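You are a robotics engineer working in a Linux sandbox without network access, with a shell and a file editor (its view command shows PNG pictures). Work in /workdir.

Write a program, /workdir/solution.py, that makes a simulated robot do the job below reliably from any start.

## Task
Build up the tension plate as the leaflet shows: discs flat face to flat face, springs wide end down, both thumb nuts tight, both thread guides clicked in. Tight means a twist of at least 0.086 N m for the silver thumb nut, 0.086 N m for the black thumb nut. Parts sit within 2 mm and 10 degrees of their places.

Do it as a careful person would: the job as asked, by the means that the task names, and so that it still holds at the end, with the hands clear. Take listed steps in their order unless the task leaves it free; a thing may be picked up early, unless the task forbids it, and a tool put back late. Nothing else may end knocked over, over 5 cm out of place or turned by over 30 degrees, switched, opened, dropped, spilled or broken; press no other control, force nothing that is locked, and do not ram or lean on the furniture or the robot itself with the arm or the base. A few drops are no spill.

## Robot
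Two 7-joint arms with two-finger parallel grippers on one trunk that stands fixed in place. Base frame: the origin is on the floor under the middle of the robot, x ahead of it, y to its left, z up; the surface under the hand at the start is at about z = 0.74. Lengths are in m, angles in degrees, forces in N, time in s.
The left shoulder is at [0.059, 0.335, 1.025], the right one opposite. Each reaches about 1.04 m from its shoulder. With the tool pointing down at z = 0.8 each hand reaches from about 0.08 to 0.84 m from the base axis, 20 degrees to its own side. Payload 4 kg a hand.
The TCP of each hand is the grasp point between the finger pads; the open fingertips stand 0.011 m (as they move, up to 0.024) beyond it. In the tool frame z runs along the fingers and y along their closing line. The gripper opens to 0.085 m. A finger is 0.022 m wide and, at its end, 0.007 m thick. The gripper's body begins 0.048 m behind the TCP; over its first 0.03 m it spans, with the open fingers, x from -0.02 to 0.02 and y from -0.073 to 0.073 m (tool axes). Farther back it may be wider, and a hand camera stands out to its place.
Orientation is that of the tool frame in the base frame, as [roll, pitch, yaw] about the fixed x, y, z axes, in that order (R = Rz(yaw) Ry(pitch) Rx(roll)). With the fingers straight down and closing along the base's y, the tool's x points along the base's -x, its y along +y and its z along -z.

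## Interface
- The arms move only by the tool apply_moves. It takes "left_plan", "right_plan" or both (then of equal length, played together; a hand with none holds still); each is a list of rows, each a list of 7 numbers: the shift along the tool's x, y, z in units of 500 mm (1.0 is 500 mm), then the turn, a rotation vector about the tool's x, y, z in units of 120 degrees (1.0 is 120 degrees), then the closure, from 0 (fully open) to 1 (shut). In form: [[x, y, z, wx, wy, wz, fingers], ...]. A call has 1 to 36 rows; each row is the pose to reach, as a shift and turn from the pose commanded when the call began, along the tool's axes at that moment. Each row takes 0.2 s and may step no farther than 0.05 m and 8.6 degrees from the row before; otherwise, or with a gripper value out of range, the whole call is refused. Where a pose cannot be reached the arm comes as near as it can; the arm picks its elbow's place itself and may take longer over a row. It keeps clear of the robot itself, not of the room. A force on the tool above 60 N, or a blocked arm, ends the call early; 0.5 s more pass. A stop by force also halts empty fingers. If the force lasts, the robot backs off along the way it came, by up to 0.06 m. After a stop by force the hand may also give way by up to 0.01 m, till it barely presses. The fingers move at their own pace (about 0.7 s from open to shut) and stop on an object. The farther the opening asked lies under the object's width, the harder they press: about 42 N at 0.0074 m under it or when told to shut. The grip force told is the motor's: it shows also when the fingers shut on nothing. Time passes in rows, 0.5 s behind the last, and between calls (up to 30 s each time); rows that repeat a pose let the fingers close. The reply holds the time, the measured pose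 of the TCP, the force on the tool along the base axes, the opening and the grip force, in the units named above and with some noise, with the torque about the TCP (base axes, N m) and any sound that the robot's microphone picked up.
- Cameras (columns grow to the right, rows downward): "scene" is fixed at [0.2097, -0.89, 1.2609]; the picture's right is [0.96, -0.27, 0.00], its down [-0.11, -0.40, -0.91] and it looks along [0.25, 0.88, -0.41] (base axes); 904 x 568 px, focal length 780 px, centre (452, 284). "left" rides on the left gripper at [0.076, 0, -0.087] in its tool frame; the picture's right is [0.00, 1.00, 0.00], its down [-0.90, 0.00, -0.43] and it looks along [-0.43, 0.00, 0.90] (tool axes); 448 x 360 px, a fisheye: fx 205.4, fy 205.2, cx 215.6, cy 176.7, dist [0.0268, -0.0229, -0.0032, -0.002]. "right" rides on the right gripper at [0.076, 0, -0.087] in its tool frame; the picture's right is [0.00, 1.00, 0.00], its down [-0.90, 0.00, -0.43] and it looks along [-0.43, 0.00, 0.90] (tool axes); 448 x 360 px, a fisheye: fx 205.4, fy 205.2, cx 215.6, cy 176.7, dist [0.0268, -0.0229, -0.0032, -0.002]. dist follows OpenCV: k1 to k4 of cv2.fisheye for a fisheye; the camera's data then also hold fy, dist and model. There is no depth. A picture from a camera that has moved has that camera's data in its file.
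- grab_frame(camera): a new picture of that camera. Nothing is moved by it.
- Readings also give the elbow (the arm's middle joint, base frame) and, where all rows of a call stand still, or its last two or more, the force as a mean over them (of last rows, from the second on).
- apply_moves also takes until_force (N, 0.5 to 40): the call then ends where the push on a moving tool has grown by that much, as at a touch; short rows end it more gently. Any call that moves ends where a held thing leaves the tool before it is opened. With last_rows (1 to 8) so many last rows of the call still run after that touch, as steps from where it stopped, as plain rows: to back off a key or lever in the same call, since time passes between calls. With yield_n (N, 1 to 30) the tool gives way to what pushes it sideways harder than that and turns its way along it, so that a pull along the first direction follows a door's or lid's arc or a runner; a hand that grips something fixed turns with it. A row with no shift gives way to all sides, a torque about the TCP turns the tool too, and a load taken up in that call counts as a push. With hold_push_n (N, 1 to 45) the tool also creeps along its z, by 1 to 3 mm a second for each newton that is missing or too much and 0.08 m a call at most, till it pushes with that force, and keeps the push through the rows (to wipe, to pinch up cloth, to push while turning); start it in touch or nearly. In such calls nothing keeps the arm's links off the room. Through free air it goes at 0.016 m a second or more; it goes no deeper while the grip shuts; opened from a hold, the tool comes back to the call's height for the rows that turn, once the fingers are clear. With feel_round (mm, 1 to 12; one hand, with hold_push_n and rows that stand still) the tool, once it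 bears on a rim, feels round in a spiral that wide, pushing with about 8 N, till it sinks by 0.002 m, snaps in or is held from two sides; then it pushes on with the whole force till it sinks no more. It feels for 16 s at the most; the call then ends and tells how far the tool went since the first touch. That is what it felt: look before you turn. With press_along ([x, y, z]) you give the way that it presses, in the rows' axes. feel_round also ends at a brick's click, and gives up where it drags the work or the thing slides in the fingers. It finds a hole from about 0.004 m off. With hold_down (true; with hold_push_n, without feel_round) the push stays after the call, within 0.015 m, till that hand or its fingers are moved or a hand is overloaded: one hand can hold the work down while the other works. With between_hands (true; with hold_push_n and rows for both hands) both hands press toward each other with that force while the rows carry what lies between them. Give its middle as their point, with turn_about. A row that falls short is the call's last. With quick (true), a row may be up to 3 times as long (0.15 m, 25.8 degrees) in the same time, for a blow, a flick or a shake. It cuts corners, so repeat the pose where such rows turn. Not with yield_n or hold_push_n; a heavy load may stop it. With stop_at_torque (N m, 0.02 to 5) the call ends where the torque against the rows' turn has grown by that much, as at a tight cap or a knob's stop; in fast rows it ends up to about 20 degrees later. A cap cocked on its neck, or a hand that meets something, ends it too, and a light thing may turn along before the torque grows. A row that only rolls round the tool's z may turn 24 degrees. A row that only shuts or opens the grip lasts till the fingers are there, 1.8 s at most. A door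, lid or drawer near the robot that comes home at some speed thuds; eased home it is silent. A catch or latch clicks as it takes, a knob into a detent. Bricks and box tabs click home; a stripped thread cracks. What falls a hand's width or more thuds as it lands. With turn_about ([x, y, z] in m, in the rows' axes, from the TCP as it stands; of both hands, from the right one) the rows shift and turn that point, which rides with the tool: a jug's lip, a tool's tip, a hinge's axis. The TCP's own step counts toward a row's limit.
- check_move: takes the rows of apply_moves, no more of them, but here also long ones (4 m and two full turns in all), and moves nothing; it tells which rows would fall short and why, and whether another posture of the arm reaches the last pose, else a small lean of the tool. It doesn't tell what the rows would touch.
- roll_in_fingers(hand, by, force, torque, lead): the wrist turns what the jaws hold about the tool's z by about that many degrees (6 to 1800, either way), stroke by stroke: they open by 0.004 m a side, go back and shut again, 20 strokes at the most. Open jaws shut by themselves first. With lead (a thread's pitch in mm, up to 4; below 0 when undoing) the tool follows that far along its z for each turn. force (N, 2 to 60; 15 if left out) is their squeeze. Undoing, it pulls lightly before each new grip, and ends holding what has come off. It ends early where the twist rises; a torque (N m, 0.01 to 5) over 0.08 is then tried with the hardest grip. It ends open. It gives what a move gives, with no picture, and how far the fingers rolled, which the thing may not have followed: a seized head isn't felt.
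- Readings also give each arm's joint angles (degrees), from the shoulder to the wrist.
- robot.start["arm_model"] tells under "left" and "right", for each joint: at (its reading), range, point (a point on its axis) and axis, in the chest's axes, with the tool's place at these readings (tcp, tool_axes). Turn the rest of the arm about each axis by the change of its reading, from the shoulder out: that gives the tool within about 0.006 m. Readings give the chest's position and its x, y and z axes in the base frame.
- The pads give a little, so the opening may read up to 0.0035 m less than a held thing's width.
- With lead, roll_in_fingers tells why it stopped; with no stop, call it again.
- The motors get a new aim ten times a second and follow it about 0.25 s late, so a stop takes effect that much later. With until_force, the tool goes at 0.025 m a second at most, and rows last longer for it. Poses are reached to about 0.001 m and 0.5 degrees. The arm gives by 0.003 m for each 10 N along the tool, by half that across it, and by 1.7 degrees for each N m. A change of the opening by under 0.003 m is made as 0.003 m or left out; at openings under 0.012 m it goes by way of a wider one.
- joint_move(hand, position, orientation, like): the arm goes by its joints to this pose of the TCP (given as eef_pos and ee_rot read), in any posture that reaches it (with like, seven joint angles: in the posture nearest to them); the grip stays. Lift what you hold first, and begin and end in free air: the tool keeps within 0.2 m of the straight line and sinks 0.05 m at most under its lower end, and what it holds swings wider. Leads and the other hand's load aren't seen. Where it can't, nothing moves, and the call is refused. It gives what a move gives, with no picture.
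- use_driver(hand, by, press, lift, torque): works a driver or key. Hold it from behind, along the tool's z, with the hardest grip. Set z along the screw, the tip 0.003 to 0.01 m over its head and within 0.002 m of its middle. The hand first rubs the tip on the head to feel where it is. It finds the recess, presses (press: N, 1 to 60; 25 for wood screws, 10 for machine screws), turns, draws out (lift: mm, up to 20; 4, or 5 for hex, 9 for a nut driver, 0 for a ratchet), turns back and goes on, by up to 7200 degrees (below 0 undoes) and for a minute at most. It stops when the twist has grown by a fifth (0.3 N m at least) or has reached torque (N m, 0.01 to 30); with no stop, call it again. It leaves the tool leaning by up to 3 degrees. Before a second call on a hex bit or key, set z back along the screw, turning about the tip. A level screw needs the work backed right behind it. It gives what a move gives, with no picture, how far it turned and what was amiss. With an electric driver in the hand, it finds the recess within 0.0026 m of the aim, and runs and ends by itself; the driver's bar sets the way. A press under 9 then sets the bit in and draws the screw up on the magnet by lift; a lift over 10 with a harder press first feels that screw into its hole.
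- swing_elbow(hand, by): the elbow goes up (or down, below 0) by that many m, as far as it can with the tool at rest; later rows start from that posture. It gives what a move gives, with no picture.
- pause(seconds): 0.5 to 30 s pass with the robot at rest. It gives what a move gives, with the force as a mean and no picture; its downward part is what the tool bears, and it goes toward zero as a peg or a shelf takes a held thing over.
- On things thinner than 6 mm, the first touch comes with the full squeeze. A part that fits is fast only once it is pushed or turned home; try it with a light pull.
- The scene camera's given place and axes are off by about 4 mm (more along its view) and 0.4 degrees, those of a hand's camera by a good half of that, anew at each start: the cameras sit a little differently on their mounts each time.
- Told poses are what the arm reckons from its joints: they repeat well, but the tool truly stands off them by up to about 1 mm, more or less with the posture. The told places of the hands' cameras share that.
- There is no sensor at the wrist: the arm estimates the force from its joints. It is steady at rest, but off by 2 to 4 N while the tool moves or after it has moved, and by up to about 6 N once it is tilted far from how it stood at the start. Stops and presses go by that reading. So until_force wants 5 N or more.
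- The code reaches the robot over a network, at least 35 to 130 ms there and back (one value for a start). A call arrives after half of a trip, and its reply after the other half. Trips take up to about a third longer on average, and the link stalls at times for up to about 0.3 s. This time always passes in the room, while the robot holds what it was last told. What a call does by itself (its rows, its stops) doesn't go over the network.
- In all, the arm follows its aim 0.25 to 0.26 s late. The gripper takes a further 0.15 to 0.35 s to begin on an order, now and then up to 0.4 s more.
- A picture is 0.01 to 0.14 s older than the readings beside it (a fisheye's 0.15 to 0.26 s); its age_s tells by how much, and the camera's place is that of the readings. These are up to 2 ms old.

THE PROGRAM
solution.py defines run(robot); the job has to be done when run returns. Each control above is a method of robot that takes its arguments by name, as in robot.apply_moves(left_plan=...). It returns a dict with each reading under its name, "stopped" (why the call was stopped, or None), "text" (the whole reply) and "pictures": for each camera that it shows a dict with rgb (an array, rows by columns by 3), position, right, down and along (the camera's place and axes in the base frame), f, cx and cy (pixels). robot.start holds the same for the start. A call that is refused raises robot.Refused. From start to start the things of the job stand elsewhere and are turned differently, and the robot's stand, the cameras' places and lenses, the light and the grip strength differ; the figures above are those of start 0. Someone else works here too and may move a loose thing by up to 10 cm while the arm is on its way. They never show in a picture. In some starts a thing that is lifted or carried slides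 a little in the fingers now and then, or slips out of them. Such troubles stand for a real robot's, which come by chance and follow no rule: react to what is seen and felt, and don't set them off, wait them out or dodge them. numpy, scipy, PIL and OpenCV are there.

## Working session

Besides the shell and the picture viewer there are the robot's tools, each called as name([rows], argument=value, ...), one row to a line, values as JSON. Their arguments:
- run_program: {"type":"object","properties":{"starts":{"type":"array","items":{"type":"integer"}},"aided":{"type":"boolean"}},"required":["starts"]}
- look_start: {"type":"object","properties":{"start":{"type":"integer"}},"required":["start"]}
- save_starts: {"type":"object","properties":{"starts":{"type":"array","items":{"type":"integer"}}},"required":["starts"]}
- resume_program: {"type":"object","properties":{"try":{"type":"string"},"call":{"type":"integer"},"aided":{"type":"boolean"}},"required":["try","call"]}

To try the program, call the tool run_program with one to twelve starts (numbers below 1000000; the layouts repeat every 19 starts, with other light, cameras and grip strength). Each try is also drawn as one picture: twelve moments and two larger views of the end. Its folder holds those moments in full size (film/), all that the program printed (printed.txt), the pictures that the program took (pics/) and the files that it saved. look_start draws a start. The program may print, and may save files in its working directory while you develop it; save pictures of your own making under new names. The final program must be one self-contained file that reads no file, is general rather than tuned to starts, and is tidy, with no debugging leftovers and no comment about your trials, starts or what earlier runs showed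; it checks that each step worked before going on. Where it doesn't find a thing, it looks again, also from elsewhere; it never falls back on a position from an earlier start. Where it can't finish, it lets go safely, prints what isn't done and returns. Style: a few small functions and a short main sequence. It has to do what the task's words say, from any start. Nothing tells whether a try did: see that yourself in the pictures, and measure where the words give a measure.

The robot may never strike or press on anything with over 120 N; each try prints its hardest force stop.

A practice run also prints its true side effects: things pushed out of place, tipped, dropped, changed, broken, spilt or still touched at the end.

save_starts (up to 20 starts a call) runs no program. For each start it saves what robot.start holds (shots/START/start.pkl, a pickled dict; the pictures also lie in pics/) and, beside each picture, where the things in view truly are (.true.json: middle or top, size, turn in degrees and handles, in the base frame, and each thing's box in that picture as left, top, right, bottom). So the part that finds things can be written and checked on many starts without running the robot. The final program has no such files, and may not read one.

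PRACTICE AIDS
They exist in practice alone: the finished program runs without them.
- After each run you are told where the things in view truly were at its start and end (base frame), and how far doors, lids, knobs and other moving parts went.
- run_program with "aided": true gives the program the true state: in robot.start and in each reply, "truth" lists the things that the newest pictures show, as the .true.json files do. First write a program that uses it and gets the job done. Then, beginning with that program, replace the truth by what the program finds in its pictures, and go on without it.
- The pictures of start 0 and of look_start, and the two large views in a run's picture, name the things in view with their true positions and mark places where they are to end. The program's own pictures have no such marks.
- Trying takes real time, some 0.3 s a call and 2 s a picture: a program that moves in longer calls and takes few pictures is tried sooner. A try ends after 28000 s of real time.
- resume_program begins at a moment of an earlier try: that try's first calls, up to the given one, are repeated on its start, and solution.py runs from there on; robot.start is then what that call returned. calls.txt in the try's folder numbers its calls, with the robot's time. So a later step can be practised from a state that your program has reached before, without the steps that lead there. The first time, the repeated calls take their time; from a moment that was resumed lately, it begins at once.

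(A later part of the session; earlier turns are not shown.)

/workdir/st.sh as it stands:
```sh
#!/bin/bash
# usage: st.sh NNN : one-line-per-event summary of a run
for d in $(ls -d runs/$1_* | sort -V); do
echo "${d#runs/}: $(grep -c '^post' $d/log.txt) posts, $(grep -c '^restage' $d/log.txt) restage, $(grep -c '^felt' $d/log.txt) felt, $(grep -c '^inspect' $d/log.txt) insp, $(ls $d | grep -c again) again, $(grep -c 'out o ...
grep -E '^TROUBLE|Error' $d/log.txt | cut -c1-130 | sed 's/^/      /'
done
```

run_program(starts=[34,36,37,19,21,23,25,27], aided=true)

```text
start 34: the program ran to its end; ended at 1904 s after 984 calls; force stops 0; side effects: none; picture: runs/017_start34/film.png
truly, at the start (base frame, m): white felt washer middle [0.448, 0.222, 0.762], turned 88.0 degrees; small tension disc middle [0.447, 0.166, 0.759], turned 88.0 degrees; small tension disc middle [0.445, 0.11, 0.762], turned 88.0 degrees; small spring seat middle [0.443, 0.054, 0.762], turned 88.0 degrees; small beehive spring middle [0.354, -0.044, 0.747], turned 122.0 degrees; blue spacer barrel middle [0.431, -0.108, 0.745], turned -143.0 degrees; red felt washer middle [0.46, -0.248, 0.762], turned 95.0 degrees; large tension disc middle [0.464, -0.304, 0.759], turned 95.0 degrees; large tension disc middle [0.469, -0.36, 0.762], turned 95.0 degrees; large spring seat middle [0.473, -0.416, 0.762], turned 95.0 degrees; large beehive spring middle [0.566, -0.162, 0.757], turned 1.0 degrees; silver thumb nut middle [0.573, -0.04, 0.756], turned 172.0 degrees; thread guide middle [0.559, 0.295, 0.747], turned -92.0 degrees; black thumb nut middle [0.596, -0.488, 0.748], turned 91.0 degrees; thread guide middle [0.407, -0.48, 0.747], turned -23.0 degrees; peg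 board middle [0.496, -0.33, 0.752], turned -85.0 degrees
truly, at the end (base frame, m): small tension disc middle [0.53, -0.067, 0.778], turned 91.0 degrees; small tension disc middle [0.529, -0.067, 0.783], turned 92.0 degrees; small beehive spring middle [0.53, -0.067, 0.794], turned 98.0 degrees; blue spacer barrel middle [0.53, -0.133, 0.779], turned -145.0 degrees; large tension disc middle [0.53, -0.132, 0.788], turned 90.0 degrees; large tension disc middle [0.53, -0.132, 0.793], turned 90.0 degrees; large spring seat middle [0.53, -0.133, 0.794], turned 97.0 degrees; large beehive spring middle [0.566, -0.162, 0.757], turned 1.0 degrees; silver thumb nut middle [0.573, -0.04, 0.756], turned 172.0 degrees; thread guide middle [0.53, -0.018, 0.779], turned 87.0 degrees; black thumb nut middle [0.596, -0.488, 0.748], turned 91.0 degrees; thread guide middle [0.53, -0.182, 0.779], turned -92.0 degrees; peg board middle [0.496, -0.33, 0.752], turned -85.0 degrees; peg board middle [0.476, 0.137, 0.752], turned -92.0 degrees
Stopped, because there is no room to take the large beehive spring. Not done: large beehive spring at the main post; black thumb nut at the main post

start 36: the program ran to its end; ended at 2412 s after 1104 calls; force stops 0; side effects: none; picture: runs/017_start36/film.png
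truly, at the start (base frame, m): white felt washer middle [0.448, 0.373, 0.762], turned 97.0 degrees; small tension disc middle [0.455, 0.318, 0.759], turned 97.0 degrees; small tension disc middle [0.461, 0.262, 0.762], turned 97.0 degrees; small spring seat middle [0.468, 0.207, 0.762], turned 97.0 degrees; small beehive spring middle [0.624, 0.245, 0.747], turned -161.0 degrees; blue spacer barrel middle [0.531, -0.218, 0.745], turned 4.0 degrees; red felt washer middle [0.363, -0.093, 0.762], turned 94.0 degrees; large tension disc middle [0.367, -0.149, 0.759], turned 94.0 degrees; large tension disc middle [0.371, -0.205, 0.762], turned 94.0 degrees; large spring seat middle [0.375, -0.26, 0.762], turned 94.0 degrees; large beehive spring middle [0.578, 0.131, 0.749], turned 123.0 degrees; silver thumb nut middle [0.472, 0.072, 0.75], turned 88.0 degrees; thread guide middle [0.502, 0.144, 0.747], turned 52.0 degrees; black thumb nut middle [0.532, -0.296, 0.748], turned -71.0 degrees; thread guide middle [0.543, -0.138, 0.747], turned 60.0 degrees; peg board middle [0.488, 0.294, 0.752], turned -83.0 degrees
truly, at the end (base frame, m): small tension disc middle [0.53, 0.033, 0.778], turned 92.0 degrees; small tension disc middle [0.53, 0.033, 0.783], turned 90.0 degrees; small spring seat middle [0.53, 0.033, 0.785], turned 109.0 degrees; small beehive spring middle [0.53, 0.033, 0.794], turned 20.0 degrees; blue spacer barrel middle [0.53, -0.033, 0.779], turned 5.0 degrees; large tension disc middle [0.53, -0.033, 0.788], turned 89.0 degrees; large tension disc middle [0.53, -0.033, 0.793], turned 89.0 degrees; large spring seat middle [0.53, -0.033, 0.795], turned 95.0 degrees; large beehive spring middle [0.53, -0.034, 0.806], turned -177.0 degrees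; silver thumb nut middle [0.53, 0.033, 0.809], turned -136.0 degrees; thread guide middle [0.53, 0.082, 0.779], turned 89.0 degrees; black thumb nut middle [0.53, -0.033, 0.823], turned 11.0 degrees; thread guide middle [0.53, -0.082, 0.779], turned -92.0 degrees; peg board middle [0.488, 0.294, 0.752], turned -83.0 degrees; peg board middle [0.399, -0.175, 0.752], turned -86.0 degrees

start 37: the program ran to its end; ended at 1762 s after 735 calls; force stops 0; side effects: none; picture: runs/017_start37/film.png
truly, at the start (base frame, m): white felt washer middle [0.374, 0.306, 0.762], turned 80.0 degrees; small tension disc middle [0.365, 0.251, 0.759], turned 80.0 degrees; small tension disc middle [0.356, 0.196, 0.762], turned 80.0 degrees; small spring seat middle [0.346, 0.141, 0.762], turned 80.0 degrees; small beehive spring middle [0.366, 0.073, 0.747], turned 36.0 degrees; blue spacer barrel middle [0.304, -0.275, 0.745], turned -161.0 degrees; red felt washer middle [0.416, -0.247, 0.762], turned 79.0 degrees; large tension disc middle [0.406, -0.302, 0.759], turned 79.0 degrees; large tension disc middle [0.395, -0.357, 0.762], turned 79.0 degrees; large spring seat middle [0.384, -0.412, 0.762], turned 79.0 degrees; large beehive spring middle [0.308, -0.002, 0.749], turned -85.0 degrees; silver thumb nut middle [0.244, 0.049, 0.748], turned 65.0 degrees; thread guide middle [0.597, 0.217, 0.747], turned -131.0 degrees; black thumb nut middle [0.483, -0.01, 0.752], turned -100.0 degrees; thread guide middle [0.347, -0.081, 0.747], turned -27.0 degrees; leaflet middle [0.584, -0.05, 0.887], turned -90.0 degrees
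truly, at the end (base frame, m): small tension disc middle [0.43, -0.017, 0.778], turned 86.0 degrees; small tension disc middle [0.429, -0.017, 0.783], turned 83.0 degrees; small spring seat middle [0.429, -0.017, 0.785], turned 78.0 degrees; small beehive spring middle [0.43, -0.017, 0.794], turned 34.0 degrees; blue spacer barrel middle [0.43, -0.084, 0.779], turned -157.0 degrees; large tension disc middle [0.43, -0.084, 0.788], turned 80.0 degrees; large tension disc middle [0.43, -0.083, 0.793], turned 82.0 degrees; large spring seat middle [0.43, -0.084, 0.795], turned 72.0 degrees; large beehive spring middle [0.43, -0.083, 0.806], turned -83.0 degrees; silver thumb nut middle [0.43, -0.017, 0.809], turned 34.0 degrees; thread guide middle [0.43, 0.032, 0.779], turned -10.0 degrees; black thumb nut middle [0.43, -0.083, 0.823], turned -122.0 degrees; thread guide middle [0.43, -0.132, 0.779], turned -91.0 degrees; peg board middle [0.43, -0.335, 0.752], turned -101.0 degrees; peg board middle [0.389, 0.219, 0.752], turned -100.0 degrees

start 19: the program ran to its end; ended at 1650 s after 676 calls; force stops 0; side effects: none; picture: runs/017_start19/film.png
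truly, at the start (base frame, m): white felt washer middle [0.369, 0.244, 0.762], turned 93.0 degrees; small tension disc middle [0.372, 0.188, 0.759], turned 93.0 degrees; small tension disc middle [0.375, 0.132, 0.762], turned 93.0 degrees; small spring seat middle [0.378, 0.077, 0.762], turned 93.0 degrees; small beehive spring middle [0.5, 0.238, 0.747], turned -151.0 degrees; blue spacer barrel middle [0.647, -0.376, 0.745], turned -175.0 degrees; red felt washer middle [0.369, -0.13, 0.762], turned 115.0 degrees; large tension disc middle [0.393, -0.181, 0.759], turned 115.0 degrees; large tension disc middle [0.416, -0.231, 0.762], turned 115.0 degrees; large spring seat middle [0.44, -0.282, 0.762], turned 115.0 degrees; large beehive spring middle [0.619, -0.293, 0.749], turned -65.0 degrees; silver thumb nut middle [0.562, 0.316, 0.748], turned -129.0 degrees; thread guide middle [0.611, 0.31, 0.747], turned -135.0 degrees; black thumb nut middle [0.565, -0.181, 0.748], turned 149.0 degrees; thread guide middle [0.567, -0.093, 0.755], turned -104.0 degrees; peg board middle [0.432, -0.193, 0.752], turned -65.0 degrees
truly, at the end (base frame, m): small tension disc middle [0.53, -0.017, 0.778], turned 86.0 degrees; small tension disc middle [0.53, -0.017, 0.783], turned 92.0 degrees; small spring seat middle [0.53, -0.017, 0.785], turned 92.0 degrees; small beehive spring middle [0.529, -0.017, 0.794], turned -156.0 degrees; blue spacer barrel middle [0.53, -0.083, 0.779], turned -174.0 degrees; large tension disc middle [0.53, -0.083, 0.788], turned 117.0 degrees; large tension disc middle [0.53, -0.083, 0.793], turned 119.0 degrees; large spring seat middle [0.53, -0.083, 0.795], turned 111.0 degrees; large beehive spring middle [0.53, -0.083, 0.806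], turned 111.0 degrees; silver thumb nut middle [0.53, -0.017, 0.809], turned -166.0 degrees; thread guide middle [0.53, 0.032, 0.779], turned 64.0 degrees; black thumb nut middle [0.53, -0.083, 0.823], turned -166.0 degrees; thread guide middle [0.53, -0.132, 0.779], turned -120.0 degrees; peg board middle [0.432, -0.193, 0.752], turned -65.0 degrees; peg board middle [0.403, 0.162, 0.752], turned -87.0 degrees

start 21: the program ran to its end; ended at 2044 s after 988 calls; force stops 0; side effects: none; picture: runs/017_start21/film.png
truly, at the start (base frame, m): white felt washer middle [0.372, 0.318, 0.762], turned 80.0 degrees; small tension disc middle [0.362, 0.263, 0.759], turned 80.0 degrees; small tension disc middle [0.352, 0.208, 0.762], turned 80.0 degrees; small spring seat middle [0.343, 0.153, 0.762], turned 80.0 degrees; small beehive spring middle [0.502, 0.313, 0.747], turned -139.0 degrees; blue spacer barrel middle [0.382, -0.069, 0.745], turned -148.0 degrees; red felt washer middle [0.436, -0.174, 0.762], turned 93.0 degrees; large tension disc middle [0.44, -0.23, 0.759], turned 93.0 degrees; large tension disc middle [0.443, -0.286, 0.762], turned 93.0 degrees; large spring seat middle [0.446, -0.342, 0.762], turned 93.0 degrees; large beehive spring middle [0.375, -0.222, 0.749], turned 8.0 degrees; silver thumb nut middle [0.429, 0.443, 0.748], turned 150.0 degrees; thread guide middle [0.351, -0.02, 0.747], turned -155.0 degrees; black thumb nut middle [0.29, -0.162, 0.748], turned -104.0 degrees; thread guide middle [0.374, -0.149, 0.747], turned -4.0 degrees; leaflet middle [0.622, -0.055, 0.887], turned -90.0 degrees
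truly, at the end (base frame, m): small tension disc middle [0.479, 0.033, 0.778], turned 88.0 degrees; small tension disc middle [0.48, 0.033, 0.783], turned 86.0 degrees; small spring seat middle [0.48, 0.033, 0.784], turned 76.0 degrees; small beehive spring middle [0.48, 0.033, 0.794], turned -139.0 degrees; blue spacer barrel middle [0.481, -0.033, 0.779], turned -159.0 degrees; large tension disc middle [0.48, -0.032, 0.788], turned 89.0 degrees; large tension disc middle [0.48, -0.033, 0.793], turned 91.0 degrees; large spring seat middle [0.48, -0.033, 0.795], turned 96.0 degrees; large beehive spring middle [0.48, -0.033, 0.806], turned 12.0 degrees; silver thumb nut middle [0.548, 0.061, 0.75], turned 161.0 degrees; thread guide middle [0.48, 0.082, 0.779], turned 110.0 degrees; black thumb nut middle [0.48, -0.033, 0.823], turned -30.0 degrees; thread guide middle [0.48, -0.082, 0.779], turned -88.0 degrees; peg board middle [0.387, 0.23, 0.752], turned -100.0 degrees; peg board middle [0.471, -0.256, 0.752], turned -87.0 degrees
Stopped, because there is no room to take the silver thumb nut. Not done: silver thumb nut at the pre-tension post

start 23: the program ran to its end; ended at 1497 s after 618 calls; force stops 0; side effects: none; picture: runs/017_start23/film.png
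truly, at the start (base frame, m): white felt washer middle [0.442, 0.41, 0.762], turned 85.0 degrees; small tension disc middle [0.437, 0.354, 0.759], turned 85.0 degrees; small tension disc middle [0.433, 0.298, 0.762], turned 85.0 degrees; small spring seat middle [0.428, 0.242, 0.762], turned 85.0 degrees; small beehive spring middle [0.485, 0.242, 0.757], turned 144.0 degrees; blue spacer barrel middle [0.331, -0.241, 0.745], turned 135.0 degrees; red felt washer middle [0.395, -0.116, 0.762], turned 90.0 degrees; large tension disc middle [0.395, -0.172, 0.759], turned 90.0 degrees; large tension disc middle [0.395, -0.228, 0.762], turned 90.0 degrees; large spring seat middle [0.395, -0.284, 0.762], turned 90.0 degrees; large beehive spring middle [0.456, -0.391, 0.749], turned 8.0 degrees; silver thumb nut middle [0.366, 0.319, 0.748], turned -152.0 degrees; thread guide middle [0.516, 0.393, 0.756], turned -178.0 degrees; black thumb nut middle [0.52, -0.376, 0.748], turned 145.0 degrees; thread guide middle [0.353, -0.052, 0.747], turned 57.0 degrees; peg board middle [0.465, 0.323, 0.752], turned -95.0 degrees
truly, at the end (base frame, m): small tension disc middle [0.481, 0.083, 0.778], turned 93.0 degrees; small tension disc middle [0.48, 0.083, 0.783], turned 91.0 degrees; small spring seat middle [0.48, 0.083, 0.785], turned 89.0 degrees; small beehive spring middle [0.48, 0.083, 0.794], turned 152.0 degrees; blue spacer barrel middle [0.479, 0.017, 0.779], turned 136.0 degrees; large tension disc middle [0.48, 0.017, 0.788], turned 91.0 degrees; large tension disc middle [0.48, 0.017, 0.793], turned 90.0 degrees; large spring seat middle [0.48, 0.018, 0.795], turned 92.0 degrees; large beehive spring middle [0.48, 0.017, 0.806], turned 11.0 degrees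; silver thumb nut middle [0.48, 0.083, 0.809], turned 168.0 degrees; thread guide middle [0.48, 0.132, 0.779], turned 79.0 degrees; black thumb nut middle [0.48, 0.017, 0.823], turned -135.0 degrees; thread guide middle [0.48, -0.032, 0.779], turned -84.0 degrees; peg board middle [0.465, 0.323, 0.752], turned -95.0 degrees; peg board middle [0.425, -0.2, 0.752], turned -90.0 degrees; orange heel lift middle [0.341, -0.76, 0.744], turned -84.0 degrees

start 25: the program ran to its end; ended at 466 s after 241 calls; force stops 0; side effects: none; picture: runs/017_start25/film.png
truly, at the start (base frame, m): white felt washer middle [0.493, 0.313, 0.762], turned 103.0 degrees; small tension disc middle [0.506, 0.258, 0.759], turned 103.0 degrees; small tension disc middle [0.519, 0.204, 0.762], turned 103.0 degrees; small spring seat middle [0.532, 0.149, 0.762], turned 103.0 degrees; small beehive spring middle [0.579, 0.316, 0.757], turned 138.0 degrees; blue spacer barrel middle [0.627, -0.344, 0.745], turned -112.0 degrees; red felt washer middle [0.499, -0.204, 0.762], turned 90.0 degrees; large tension disc middle [0.499, -0.26, 0.759], turned 90.0 degrees; large tension disc middle [0.499, -0.316, 0.762], turned 90.0 degrees; large spring seat middle [0.499, -0.372, 0.762], turned 90.0 degrees; large beehive spring middle [0.582, -0.138, 0.749], turned -155.0 degrees; silver thumb nut middle [0.413, 0.097, 0.748], turned -166.0 degrees; thread guide middle [0.491, 0.067, 0.747], turned -35.0 degrees; black thumb nut middle [0.417, -0.288, 0.748], turned -23.0 degrees; thread guide middle [0.4, -0.016, 0.747], turned -24.0 degrees; peg board middle [0.529, -0.288, 0.752], turned -90.0 degrees
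truly, at the end (base frame, m): white felt washer middle [0.493, 0.313, 0.762], turned 103.0 degrees; small tension disc middle [0.506, 0.258, 0.759], turned 103.0 degrees; small tension disc middle [0.519, 0.204, 0.762], turned 103.0 degrees; small spring seat middle [0.532, 0.149, 0.762], turned 103.0 degrees; small beehive spring middle [0.579, 0.316, 0.757], turned 138.0 degrees; blue spacer barrel middle [0.58, -0.033, 0.779], turned -112.0 degrees; red felt washer middle [0.499, -0.204, 0.762], turned 90.0 degrees; large tension disc middle [0.499, -0.26, 0.759], turned 90.0 degrees; large tension disc middle [0.499, -0.316, 0.762], turned 90.0 degrees; large spring seat middle [0.499, -0.372, 0.762], turned 90.0 degrees; large beehive spring middle [0.582, -0.138, 0.749], turned -155.0 degrees; silver thumb nut middle [0.413, 0.097, 0.748], turned -166.0 degrees; thread guide middle [0.491, 0.067, 0.747], turned -35.0 degrees; black thumb nut middle [0.417, -0.288, 0.748], turned -23.0 degrees; thread guide middle [0.58, -0.082, 0.779], turned -91.0 degrees; peg board middle [0.529, -0.288, 0.752], turned -90.0 degrees
Stopped, because the right hand did not get there (out of reach). Not done: thread guide at the right hole; thread guide at the left hole

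start 27: the program ran to its end; ended at 1539 s after 624 calls; force stops 0; side effects: none; picture: runs/017_start27/film.png
truly, at the start (base frame, m): white felt washer middle [0.366, 0.408, 0.762], turned 109.0 degrees; small tension disc middle [0.384, 0.355, 0.759], turned 109.0 degrees; small tension disc middle [0.403, 0.302, 0.762], turned 109.0 degrees; small spring seat middle [0.421, 0.249, 0.762], turned 109.0 degrees; small beehive spring middle [0.593, 0.401, 0.747], turned 106.0 degrees; blue spacer barrel middle [0.404, 0.136, 0.745], turned 62.0 degrees; red felt washer middle [0.391, -0.077, 0.762], turned 78.0 degrees; large tension disc middle [0.38, -0.132, 0.759], turned 78.0 degrees; large tension disc middle [0.369, -0.187, 0.762], turned 78.0 degrees; large spring seat middle [0.358, -0.242, 0.762], turned 78.0 degrees; large beehive spring middle [0.369, -0.319, 0.749], turned 42.0 degrees; silver thumb nut middle [0.572, 0.096, 0.756], turned -147.0 degrees; thread guide middle [0.551, 0.35, 0.747], turned 171.0 degrees; black thumb nut middle [0.36, 0.016, 0.748], turned 179.0 degrees; thread guide middle [0.624, -0.167, 0.747], turned -90.0 degrees; peg board middle [0.422, 0.338, 0.752], turned -71.0 degrees
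truly, at the end (base frame, m): small tension disc middle [0.531, 0.133, 0.778], turned 109.0 degrees; small tension disc middle [0.53, 0.133, 0.783], turned 109.0 degrees; small spring seat middle [0.53, 0.133, 0.785], turned 107.0 degrees; small beehive spring middle [0.53, 0.134, 0.794], turned 112.0 degrees; blue spacer barrel middle [0.53, 0.067, 0.779], turned 68.0 degrees; large tension disc middle [0.53, 0.067, 0.788], turned 79.0 degrees; large tension disc middle [0.53, 0.067, 0.793], turned 81.0 degrees; large spring seat middle [0.53, 0.067, 0.795], turned 74.0 degrees; large beehive spring middle [0.53, 0.067, 0.806], turned 38.0 degrees; silver thumb nut middle [0.53, 0.133, 0.809], turned -101.0 degrees; thread guide middle [0.53, 0.182, 0.779], turned 88.0 degrees; black thumb nut middle [0.53, 0.067, 0.823], turned -115.0 degrees; thread guide middle [0.53, 0.018, 0.779], turned -104.0 degrees; peg board middle [0.422, 0.338, 0.752], turned -71.0 degrees; peg board middle [0.404, -0.166, 0.752], turned -102.0 degrees; orange heel lift middle [0.392, -0.71, 0.744], turned -84.0 degrees
```

```bash
cd /workdir && ./st.sh 017 && wc -l src/*
```

```text
017_start19: 15 posts, 2 restage, 3 felt, 18 insp, 0 again, 0 short, 0 thud, t=#676 t=1649 END cpu 57.26
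017_start21: 20 posts, 4 restage, 9 felt, 20 insp, 6 again, 5 short, 0 thud, t=#988 t=2043 END cpu 364.3
      TROUBLE the right hand did not get there (out of reach)
      TROUBLE the silver thumb nut at the pre-tension post did not come tight
      TROUBLE there is no room to take the silver thumb nut
      TROUBLE there is no room to take the silver thumb nut
      TROUBLE there is no room to take the silver thumb nut
      TROUBLE there is no room to take the silver thumb nut
017_start23: 15 posts, 0 restage, 2 felt, 15 insp, 0 again, 0 short, 0 thud, t=#618 t=1497 END cpu 48.10
017_start25: 6 posts, 0 restage, 1 felt, 2 insp, 0 again, 0 short, 0 thud, t=#241 t=465 END cpu 26.85
      TROUBLE the right hand did not get there (out of reach)
      TROUBLE the right hand did not get there (out of reach)
      TROUBLE the right hand did not get there (out of reach)
      TROUBLE the right hand did not get there (out of reach)
      TROUBLE the right hand did not get there (out of reach)
017_start27: 15 posts, 0 restage, 0 felt, 15 insp, 0 again, 0 short, 0 thud, t=#624 t=1538 END cpu 43.31
017_start34: 17 posts, 5 restage, 3 felt, 31 insp, 5 again, 0 short, 0 thud, t=#984 t=1904 END cpu 764.0
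      TROUBLE there is no room to take the large beehive spring
      TROUBLE there is no room to take the large beehive spring
      TROUBLE there is no room to take the large beehive spring
      TROUBLE there is no room to take the large beehive spring
      TROUBLE there is no room to take the large beehive spring
017_start36: 16 posts, 7 restage, 1 felt, 41 insp, 2 again, 0 short, 0 thud, t=#1104 t=2412 END cpu 122.5
      TROUBLE the fingers did not close on the silver thumb nut
017_start37: 16 posts, 2 restage, 3 felt, 18 insp, 1 again, 2 short, 0 thud, t=#735 t=1762 END cpu 69.85
      TROUBLE the fingers did not close on the thread guide
   93 src/10_base.py
   86 src/20_view.py
  155 src/30_hand.py
  179 src/40_bench.py
  263 src/50_parts.py
  172 src/60_grips.py
  207 src/70_moves.py
  189 src/80_job.py
 1344 total
```

```bash
cd /workdir && cat src/10_base.py src/20_view.py src/30_hand.py
```

```text
"""Builds up the thread tension plate in the leaflet's order, finding everything with the hand cameras.

Lengths are in mm and angles in degrees. Places are in the plate's frame: its origin is on the table under the
plate's middle, with x away from the robot, y to the left and z up.
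"""
from contextlib import suppress
from dataclasses import dataclass, field, replace
from functools import cache, cached_property
from itertools import combinations, islice, product

import cv2
import numpy as np
from scipy import ndimage, optimize
from scipy.spatial.transform import Rotation

UP = np.array([0.0, 0.0, 1.0])
FULL_OPEN = 85.3
SIDES = {"right": -1, "left": 1}


class Trouble(Exception):
    """A step that did not work."""


def about(axis, degrees):
    return Rotation.from_euler(axis, degrees, degrees=True).as_matrix()


def unit(v):
    return v / (np.linalg.norm(v, axis=-1, keepdims=True) + 1e-12)


def dot(a, b):
    return np.einsum("...i,...i->...", a, b)


def grid(*ranges):
    return np.stack(np.meshgrid(*ranges, indexing="ij"), -1).reshape(-1, len(ranges)).astype(float)


def ring(radius, height):
    angles = np.linspace(0, 2 * np.pi, max(8, round(2.5 * radius)), endpoint=False)
    return np.column_stack([radius * np.cos(angles), radius * np.sin(angles), np.full(len(angles), height)])


def blur(image, sigma):
    return cv2.GaussianBlur(image, (0, 0), sigma)


@dataclass
class Frame:
    """An origin and three axes, as the columns of a matrix."""
    origin: np.ndarray
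    axes: np.ndarray

    @classmethod
    def flat(cls, x, y, yaw, z=0.0):
        return cls(np.array([x, y, z], float), about("z", yaw))

    def outer(self, points):
        return self.origin + np.asarray(points) @ self.axes.T

    def inner(self, points):
        return (np.asarray(points) - self.origin) @ self.axes


@dataclass
class Box:
    """A block between two corners of a frame."""
    low: tuple
    high: tuple
    frame: Frame = field(default_factory=lambda: Frame.flat(0, 0, 0))

    def gap(self, points):
        """How far the points are outside; below zero inside."""
        p = self.frame.inner(points)
        over = np.maximum(self.low - p, p - self.high)
        return np.linalg.norm(np.maximum(over, 0), axis=-1) + np.minimum(over.max(-1), 0)

    @property
    def borders(self):
        """Its edges above the table, as the ends of short pieces."""
        corners = grid(*zip(np.maximum(self.low, [-np.inf, -np.inf, 0]), self.high))
        lines = [np.linspace(a, b, int(np.abs(b - a).max() / 8) + 2) for a, b in combinations(corners, 2) if (a != b).sum() == 1]
        return self.frame.outer(np.vstack([np.stack([ends[:-1], ends[1:]], 1) for ends in lines]))

    def hides(self, points, eye):
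        p = self.frame.inner(points)
        ray = self.frame.inner(eye) - p + 1e-9
        a, b = (np.add(self.low, 1) - p) / ray, (np.subtract(self.high, 1) - p) / ray
        return np.minimum(a, b).max(-1).clip(0) < np.maximum(a, b).min(-1).clip(None, 1)


# ---------------------------------------------------------------- pictures

OPEN_GRIPPER = np.array([[10, 360], [20, 295], [52, 238], [92, 234], [126, 196], [156, 196], [158, 238], [142, 276],
                         [152, 283], [278, 283], [288, 276], [272, 238], [272, 196], [304, 196], [338, 234],
                         [376, 238], [412, 295], [422, 360]])


THICK = 7


def lookup(image, pixels):
    """The image's values at the pixels, interpolated; zero outside."""
    flat = pixels.reshape(-1, 2).astype(np.float32)
    padded = np.pad(flat, ((0, -len(flat) % 1024), (0, 0))).reshape(-1, 1024, 2)
    values = cv2.remap(image, padded, None, cv2.INTER_LINEAR).reshape(-1, *image.shape[2:])
    return values[:len(flat)].reshape(pixels.shape[:-1] + image.shape[2:])


def edge_field(image):
    """Each edge as a vector at twice its normal's angle, about as long for a faint edge as for a strong one."""
    gx, gy = cv2.Sobel(image, cv2.CV_32F, 1, 0), cv2.Sobel(image, cv2.CV_32F, 0, 1)
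    xx, yy, xy = dot(gx, gx), dot(gy, gy), dot(gx, gy)
    strength = np.sqrt(xx + yy) + 1e-6
    noise = np.median(strength[strength > 1e-3])
    return np.dstack([xx - yy, 2 * xy]) / (strength * (np.sqrt(blur(xx + yy, 3)) + 2 * noise))[..., None]


@cache
def free_pixels(shape, cx, cy, radius):
    """One where a hand camera sees past its open gripper, zero elsewhere."""
    rows, columns = np.indices(shape)
    return cv2.fillPoly(np.float32(np.hypot(columns - cx, rows - cy) < radius), [OPEN_GRIPPER], 0)


class View:
    """One fisheye picture with the place of its camera."""

    def __init__(self, picture, tool, mount, frame):
        self.picture, self.tool, self.kept_edges = picture, tool, None
        self.free = free_pixels(picture["rgb"].shape[:2], picture["cx"], picture["cy"], picture["f"])
        self.remount(mount, frame)

    @property
    def rgb(self):
        return np.float32(self.picture["rgb"])

    def remount(self, mount, frame):
        """Corrects the camera's told place by a shift and a turn along the tool's axes."""
        told = np.array([self.picture[k] for k in ("right", "down", "along")], float).T
        self.eye = frame.inner(np.multiply(self.picture["position"], 1000) + self.tool @ mount[:3])
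        self.axes = frame.axes.T @ Rotation.from_rotvec(self.tool @ mount[3:], degrees=True).as_matrix() @ told

    @cached_property
    def tone(self):
        """Log colour as lightness, redness and blueness, each against the table's."""
        log = np.log(blur(self.rgb, 0.6) + 8)
        seen = log[self.free > 0]
        low, high = np.percentile(seen.mean(1), [55, 90])
        log -= np.median(seen[(seen.mean(1) >= low) & (seen.mean(1) <= high)], 0)
        return np.dstack([log.mean(2), log[..., 0] - log[..., 1], log[..., 2] - log[..., 1]])

    def edges(self, bench):
        """The edge field at twice the picture's size, in thousandths, less what the bench's own borders explain."""
        if self.kept_edges is None:
            edges = edge_field(blur(cv2.resize(self.rgb, None, fx=2, fy=2, interpolation=cv2.INTER_CUBIC), 1.0))
            pieces, known = bench.borders[self.shows(bench.borders).all(1)], np.zeros_like(edges)
            for start, end in 2 * self.project(pieces[~bench.hides(pieces.mean(1), self.eye)]) + 0.5:
                u, v = unit(end - start)
                cv2.line(known, np.int32(start.round()), np.int32(end.round()), (v * v - u * u, -2 * u * v), THICK)
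            self.kept_edges = np.int16(1000 * (edges - dot(edges, known).clip(0)[..., None] * known))
        return self.kept_edges

    def project(self, points):
        p, q = self.picture, (points - self.eye) @ self.axes
        radius = np.hypot(q[..., 0], q[..., 1]) + 1e-12
        angle = np.arctan2(radius, q[..., 2])
        bent = np.where(angle < 1.3, angle * np.polyval([*p["dist"][::-1], 1], angle ** 2), 9) / radius
        return q[..., :2] * bent[..., None] * [p["f"], p["fy"]] + [p["cx"], p["cy"]]

    def sample(self, image, points):
        return lookup(image, self.project(points))

    def shows(self, points):
        return self.sample(self.free, points) > 0.99


# ---------------------------------------------------------------- the hands

CRUISE = 140
CAMERA = 76, 0, -87
ROUGH_PLATE = 500, 0, 0, 740


@dataclass
class Pose:
    """Where the TCP is. The fingers point down, the camera toward the robot; they lean left, tilt away, then yaw."""
    place: np.ndarray
    yaw: float
    tilt: float = 0.0
    lean: float = 0.0

    @property
    def frame(self):
        return Frame(self.place, about("ZYX", [self.yaw, -self.tilt, self.lean]) * [-1, 1, -1])

    def apart(self, other):
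        """The distance and the angle between two poses."""
        return np.linalg.norm(other.place - self.place), np.linalg.norm([other.yaw - self.yaw, other.tilt - self.tilt, other.lean - self.lean])

    def moved(self, shift):
        return replace(self, place=self.place + shift)

    def toward(self, other, share):
        return Pose(*(a + share * (b - a) for a, b in zip(vars(self).values(), vars(other).values())))


def line(start, end, step):
    """The poses of a straight move, no more than a step or 8 degrees apart."""
    count = int(max(np.divide(start.apart(end), [step, 7.5]))) + 1
    return [start.toward(end, (k + 1) / count) for k in range(count)]


def detour(start, end):
    """The corners of a way that goes up, across well in front of the leaflet, and down."""
    def raised(pose):
        return pose.moved(UP * max(CRUISE - pose.place[2], 0))

    def drawn_back(pose):
        return Pose(np.minimum(raised(pose).place, [-20, np.inf, np.inf]), pose.yaw)
    return [raised(start), drawn_back(start), drawn_back(end), raised(end), end]


def fingertip(opening):
    """How far the fingertips stand beyond the TCP."""
    return np.sqrt(57.15 ** 2 - (opening / 2 - 5.7) ** 2) - 32.7


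class Hand:
    """One arm with its gripper and camera, moved by poses in the plate's frame as this arm reckons it."""

    def __init__(self, robot, name):
        self.robot, self.name, self.side = robot, name, SIDES[name]
        self.reply, self.opening, self.held, self.other = robot.start, FULL_OPEN, None, None
        self.mount, self.plate = np.zeros(6), Frame.flat(*ROUGH_PLATE)
        self.take_up()

    def read(self, key):
        return self.reply[f"{self.name}_{key}"]

    @property
    def tool(self):
        return Frame(self.plate.inner(np.multiply(self.read("eef_pos"), 1000)),
                     self.plate.axes.T @ about("xyz", self.read("ee_rot")))

    @property
    def width(self):
        return 1000 * self.read("width")

    def take_up(self):
        """Starts over from the measured pose where the commanded one is no longer known."""
        self.aim, self.settled = self.tool, 0
        near = self.side * (135 - self.read("joint angles")[6])
        yaw, pitch, lean = Rotation.from_matrix(self.aim.axes * [-1, 1, -1]).as_euler("ZYX", degrees=True)
        self.pose = Pose(self.aim.origin, near + (yaw - near + 180) % 360 - 180, -pitch, lean)

    def call(self, control, **arguments):
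        self.reply = getattr(self.robot, control)(hand=self.name, **arguments)
        self.take_up()
        return self.reply

    def plan(self, poses):
        closure = float(np.clip(1 - self.opening / FULL_OPEN, 0, 1))
        turns = Rotation.from_matrix([self.aim.axes.T @ pose.frame.axes for pose in poses]).as_rotvec(degrees=True)
        return {f"{self.name}_plan": [[*(self.aim.inner(pose.place) / 500), *(turn / 120), closure]
                                      for pose, turn in zip(poses, turns)]}

    def play(self, poses, **options):
        """Runs the poses as one call and tells whether the last was reached."""
        self.reply = self.robot.apply_moves(**self.plan(poses), **options)
        if "left the tool" in (self.reply["stopped"] or "") or self.width < 5:
            self.held = None
        goal, tool = poses[-1].frame, self.tool
        miss, twist = tool.origin - goal.origin, Rotation.from_matrix(tool.axes @ goal.axes.T).as_rotvec(degrees=True)
        if self.reply["stopped"] or np.linalg.norm(miss) > 3 or np.linalg.norm(twist) > 1.5:
            self.take_up()
            return False
        self.settled += 1
        share = 1 / min(self.settled + 1, 6)
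        self.aim = Frame(goal.origin + share * miss, Rotation.from_rotvec(share * twist, degrees=True).as_matrix() @ goal.axes)
        self.pose = poses[-1]
        return True

    def follow(self, corners, step=40, **options):
        """Moves from corner to corner, coming to rest at each; tells whether the last was reached."""
        poses, start = [self.pose], self.pose
        for corner in corners:
            if sum(start.apart(corner)) > 0.01:
                poses += line(start, corner, step) + [corner]
            start = corner
        calls = [poses[k:k + 22] for k in range(0, len(poses), 22)]
        return all(self.play(rows + rows[-1:] * 2, **options) for rows in calls)

    def go(self, *corners, step=40):
        if not self.follow(corners, step):
            raise Trouble(f"the {self.name} hand did not get there ({self.reply['stopped'] or 'out of reach'})")

    def lower(self, pose, force=9):
        """Moves gently and tells whether it got there without meeting that force."""
        return self.follow([pose], 4, until_force=force)

    def reaches(self, corners):
        self.other.park()
        poses = [p for a, b in zip([self.pose] + corners, corners) for p in (a.toward(b, 0.34), a.toward(b, 0.67), b)]
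        return "every row is in reach" in self.robot.check_move(**self.plan(poses))["text"]

    def fingers(self, opening):
        self.opening = opening
        self.play([self.pose] * 3)

    def look(self):
        picture = self.robot.grab_frame(camera=self.name)["pictures"][self.name]
        return View(picture, about("xyz", self.read("ee_rot")), self.mount, self.plate)

    def rest_pose(self, out):
        return Pose(self.plate.inner([320, out * self.side, 1000]), 20.0 * self.side)

    def set_posture(self, out):
        """Brings the arm by its joints into its working posture, elbow up, this far out to its side."""
        frame = self.rest_pose(out).frame
        angles = Rotation.from_matrix(self.plate.axes @ frame.axes).as_euler("xyz", degrees=True)
        self.call("joint_move", position=list(self.plate.outer(frame.origin) / 1000), orientation=list(angles),
                  like=[-20, 10, -30, 105, 10, 70, 130])

    def park(self):
        """Takes the hand up and out of the way, and undoes whatever posture the arm has drifted into."""
        rest = self.rest_pose(400)
        if np.linalg.norm(self.pose.place - rest.place) > 5:
            any(self.follow(detour(self.pose, rest)) for _ in range(3))
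            self.set_posture(400)
```

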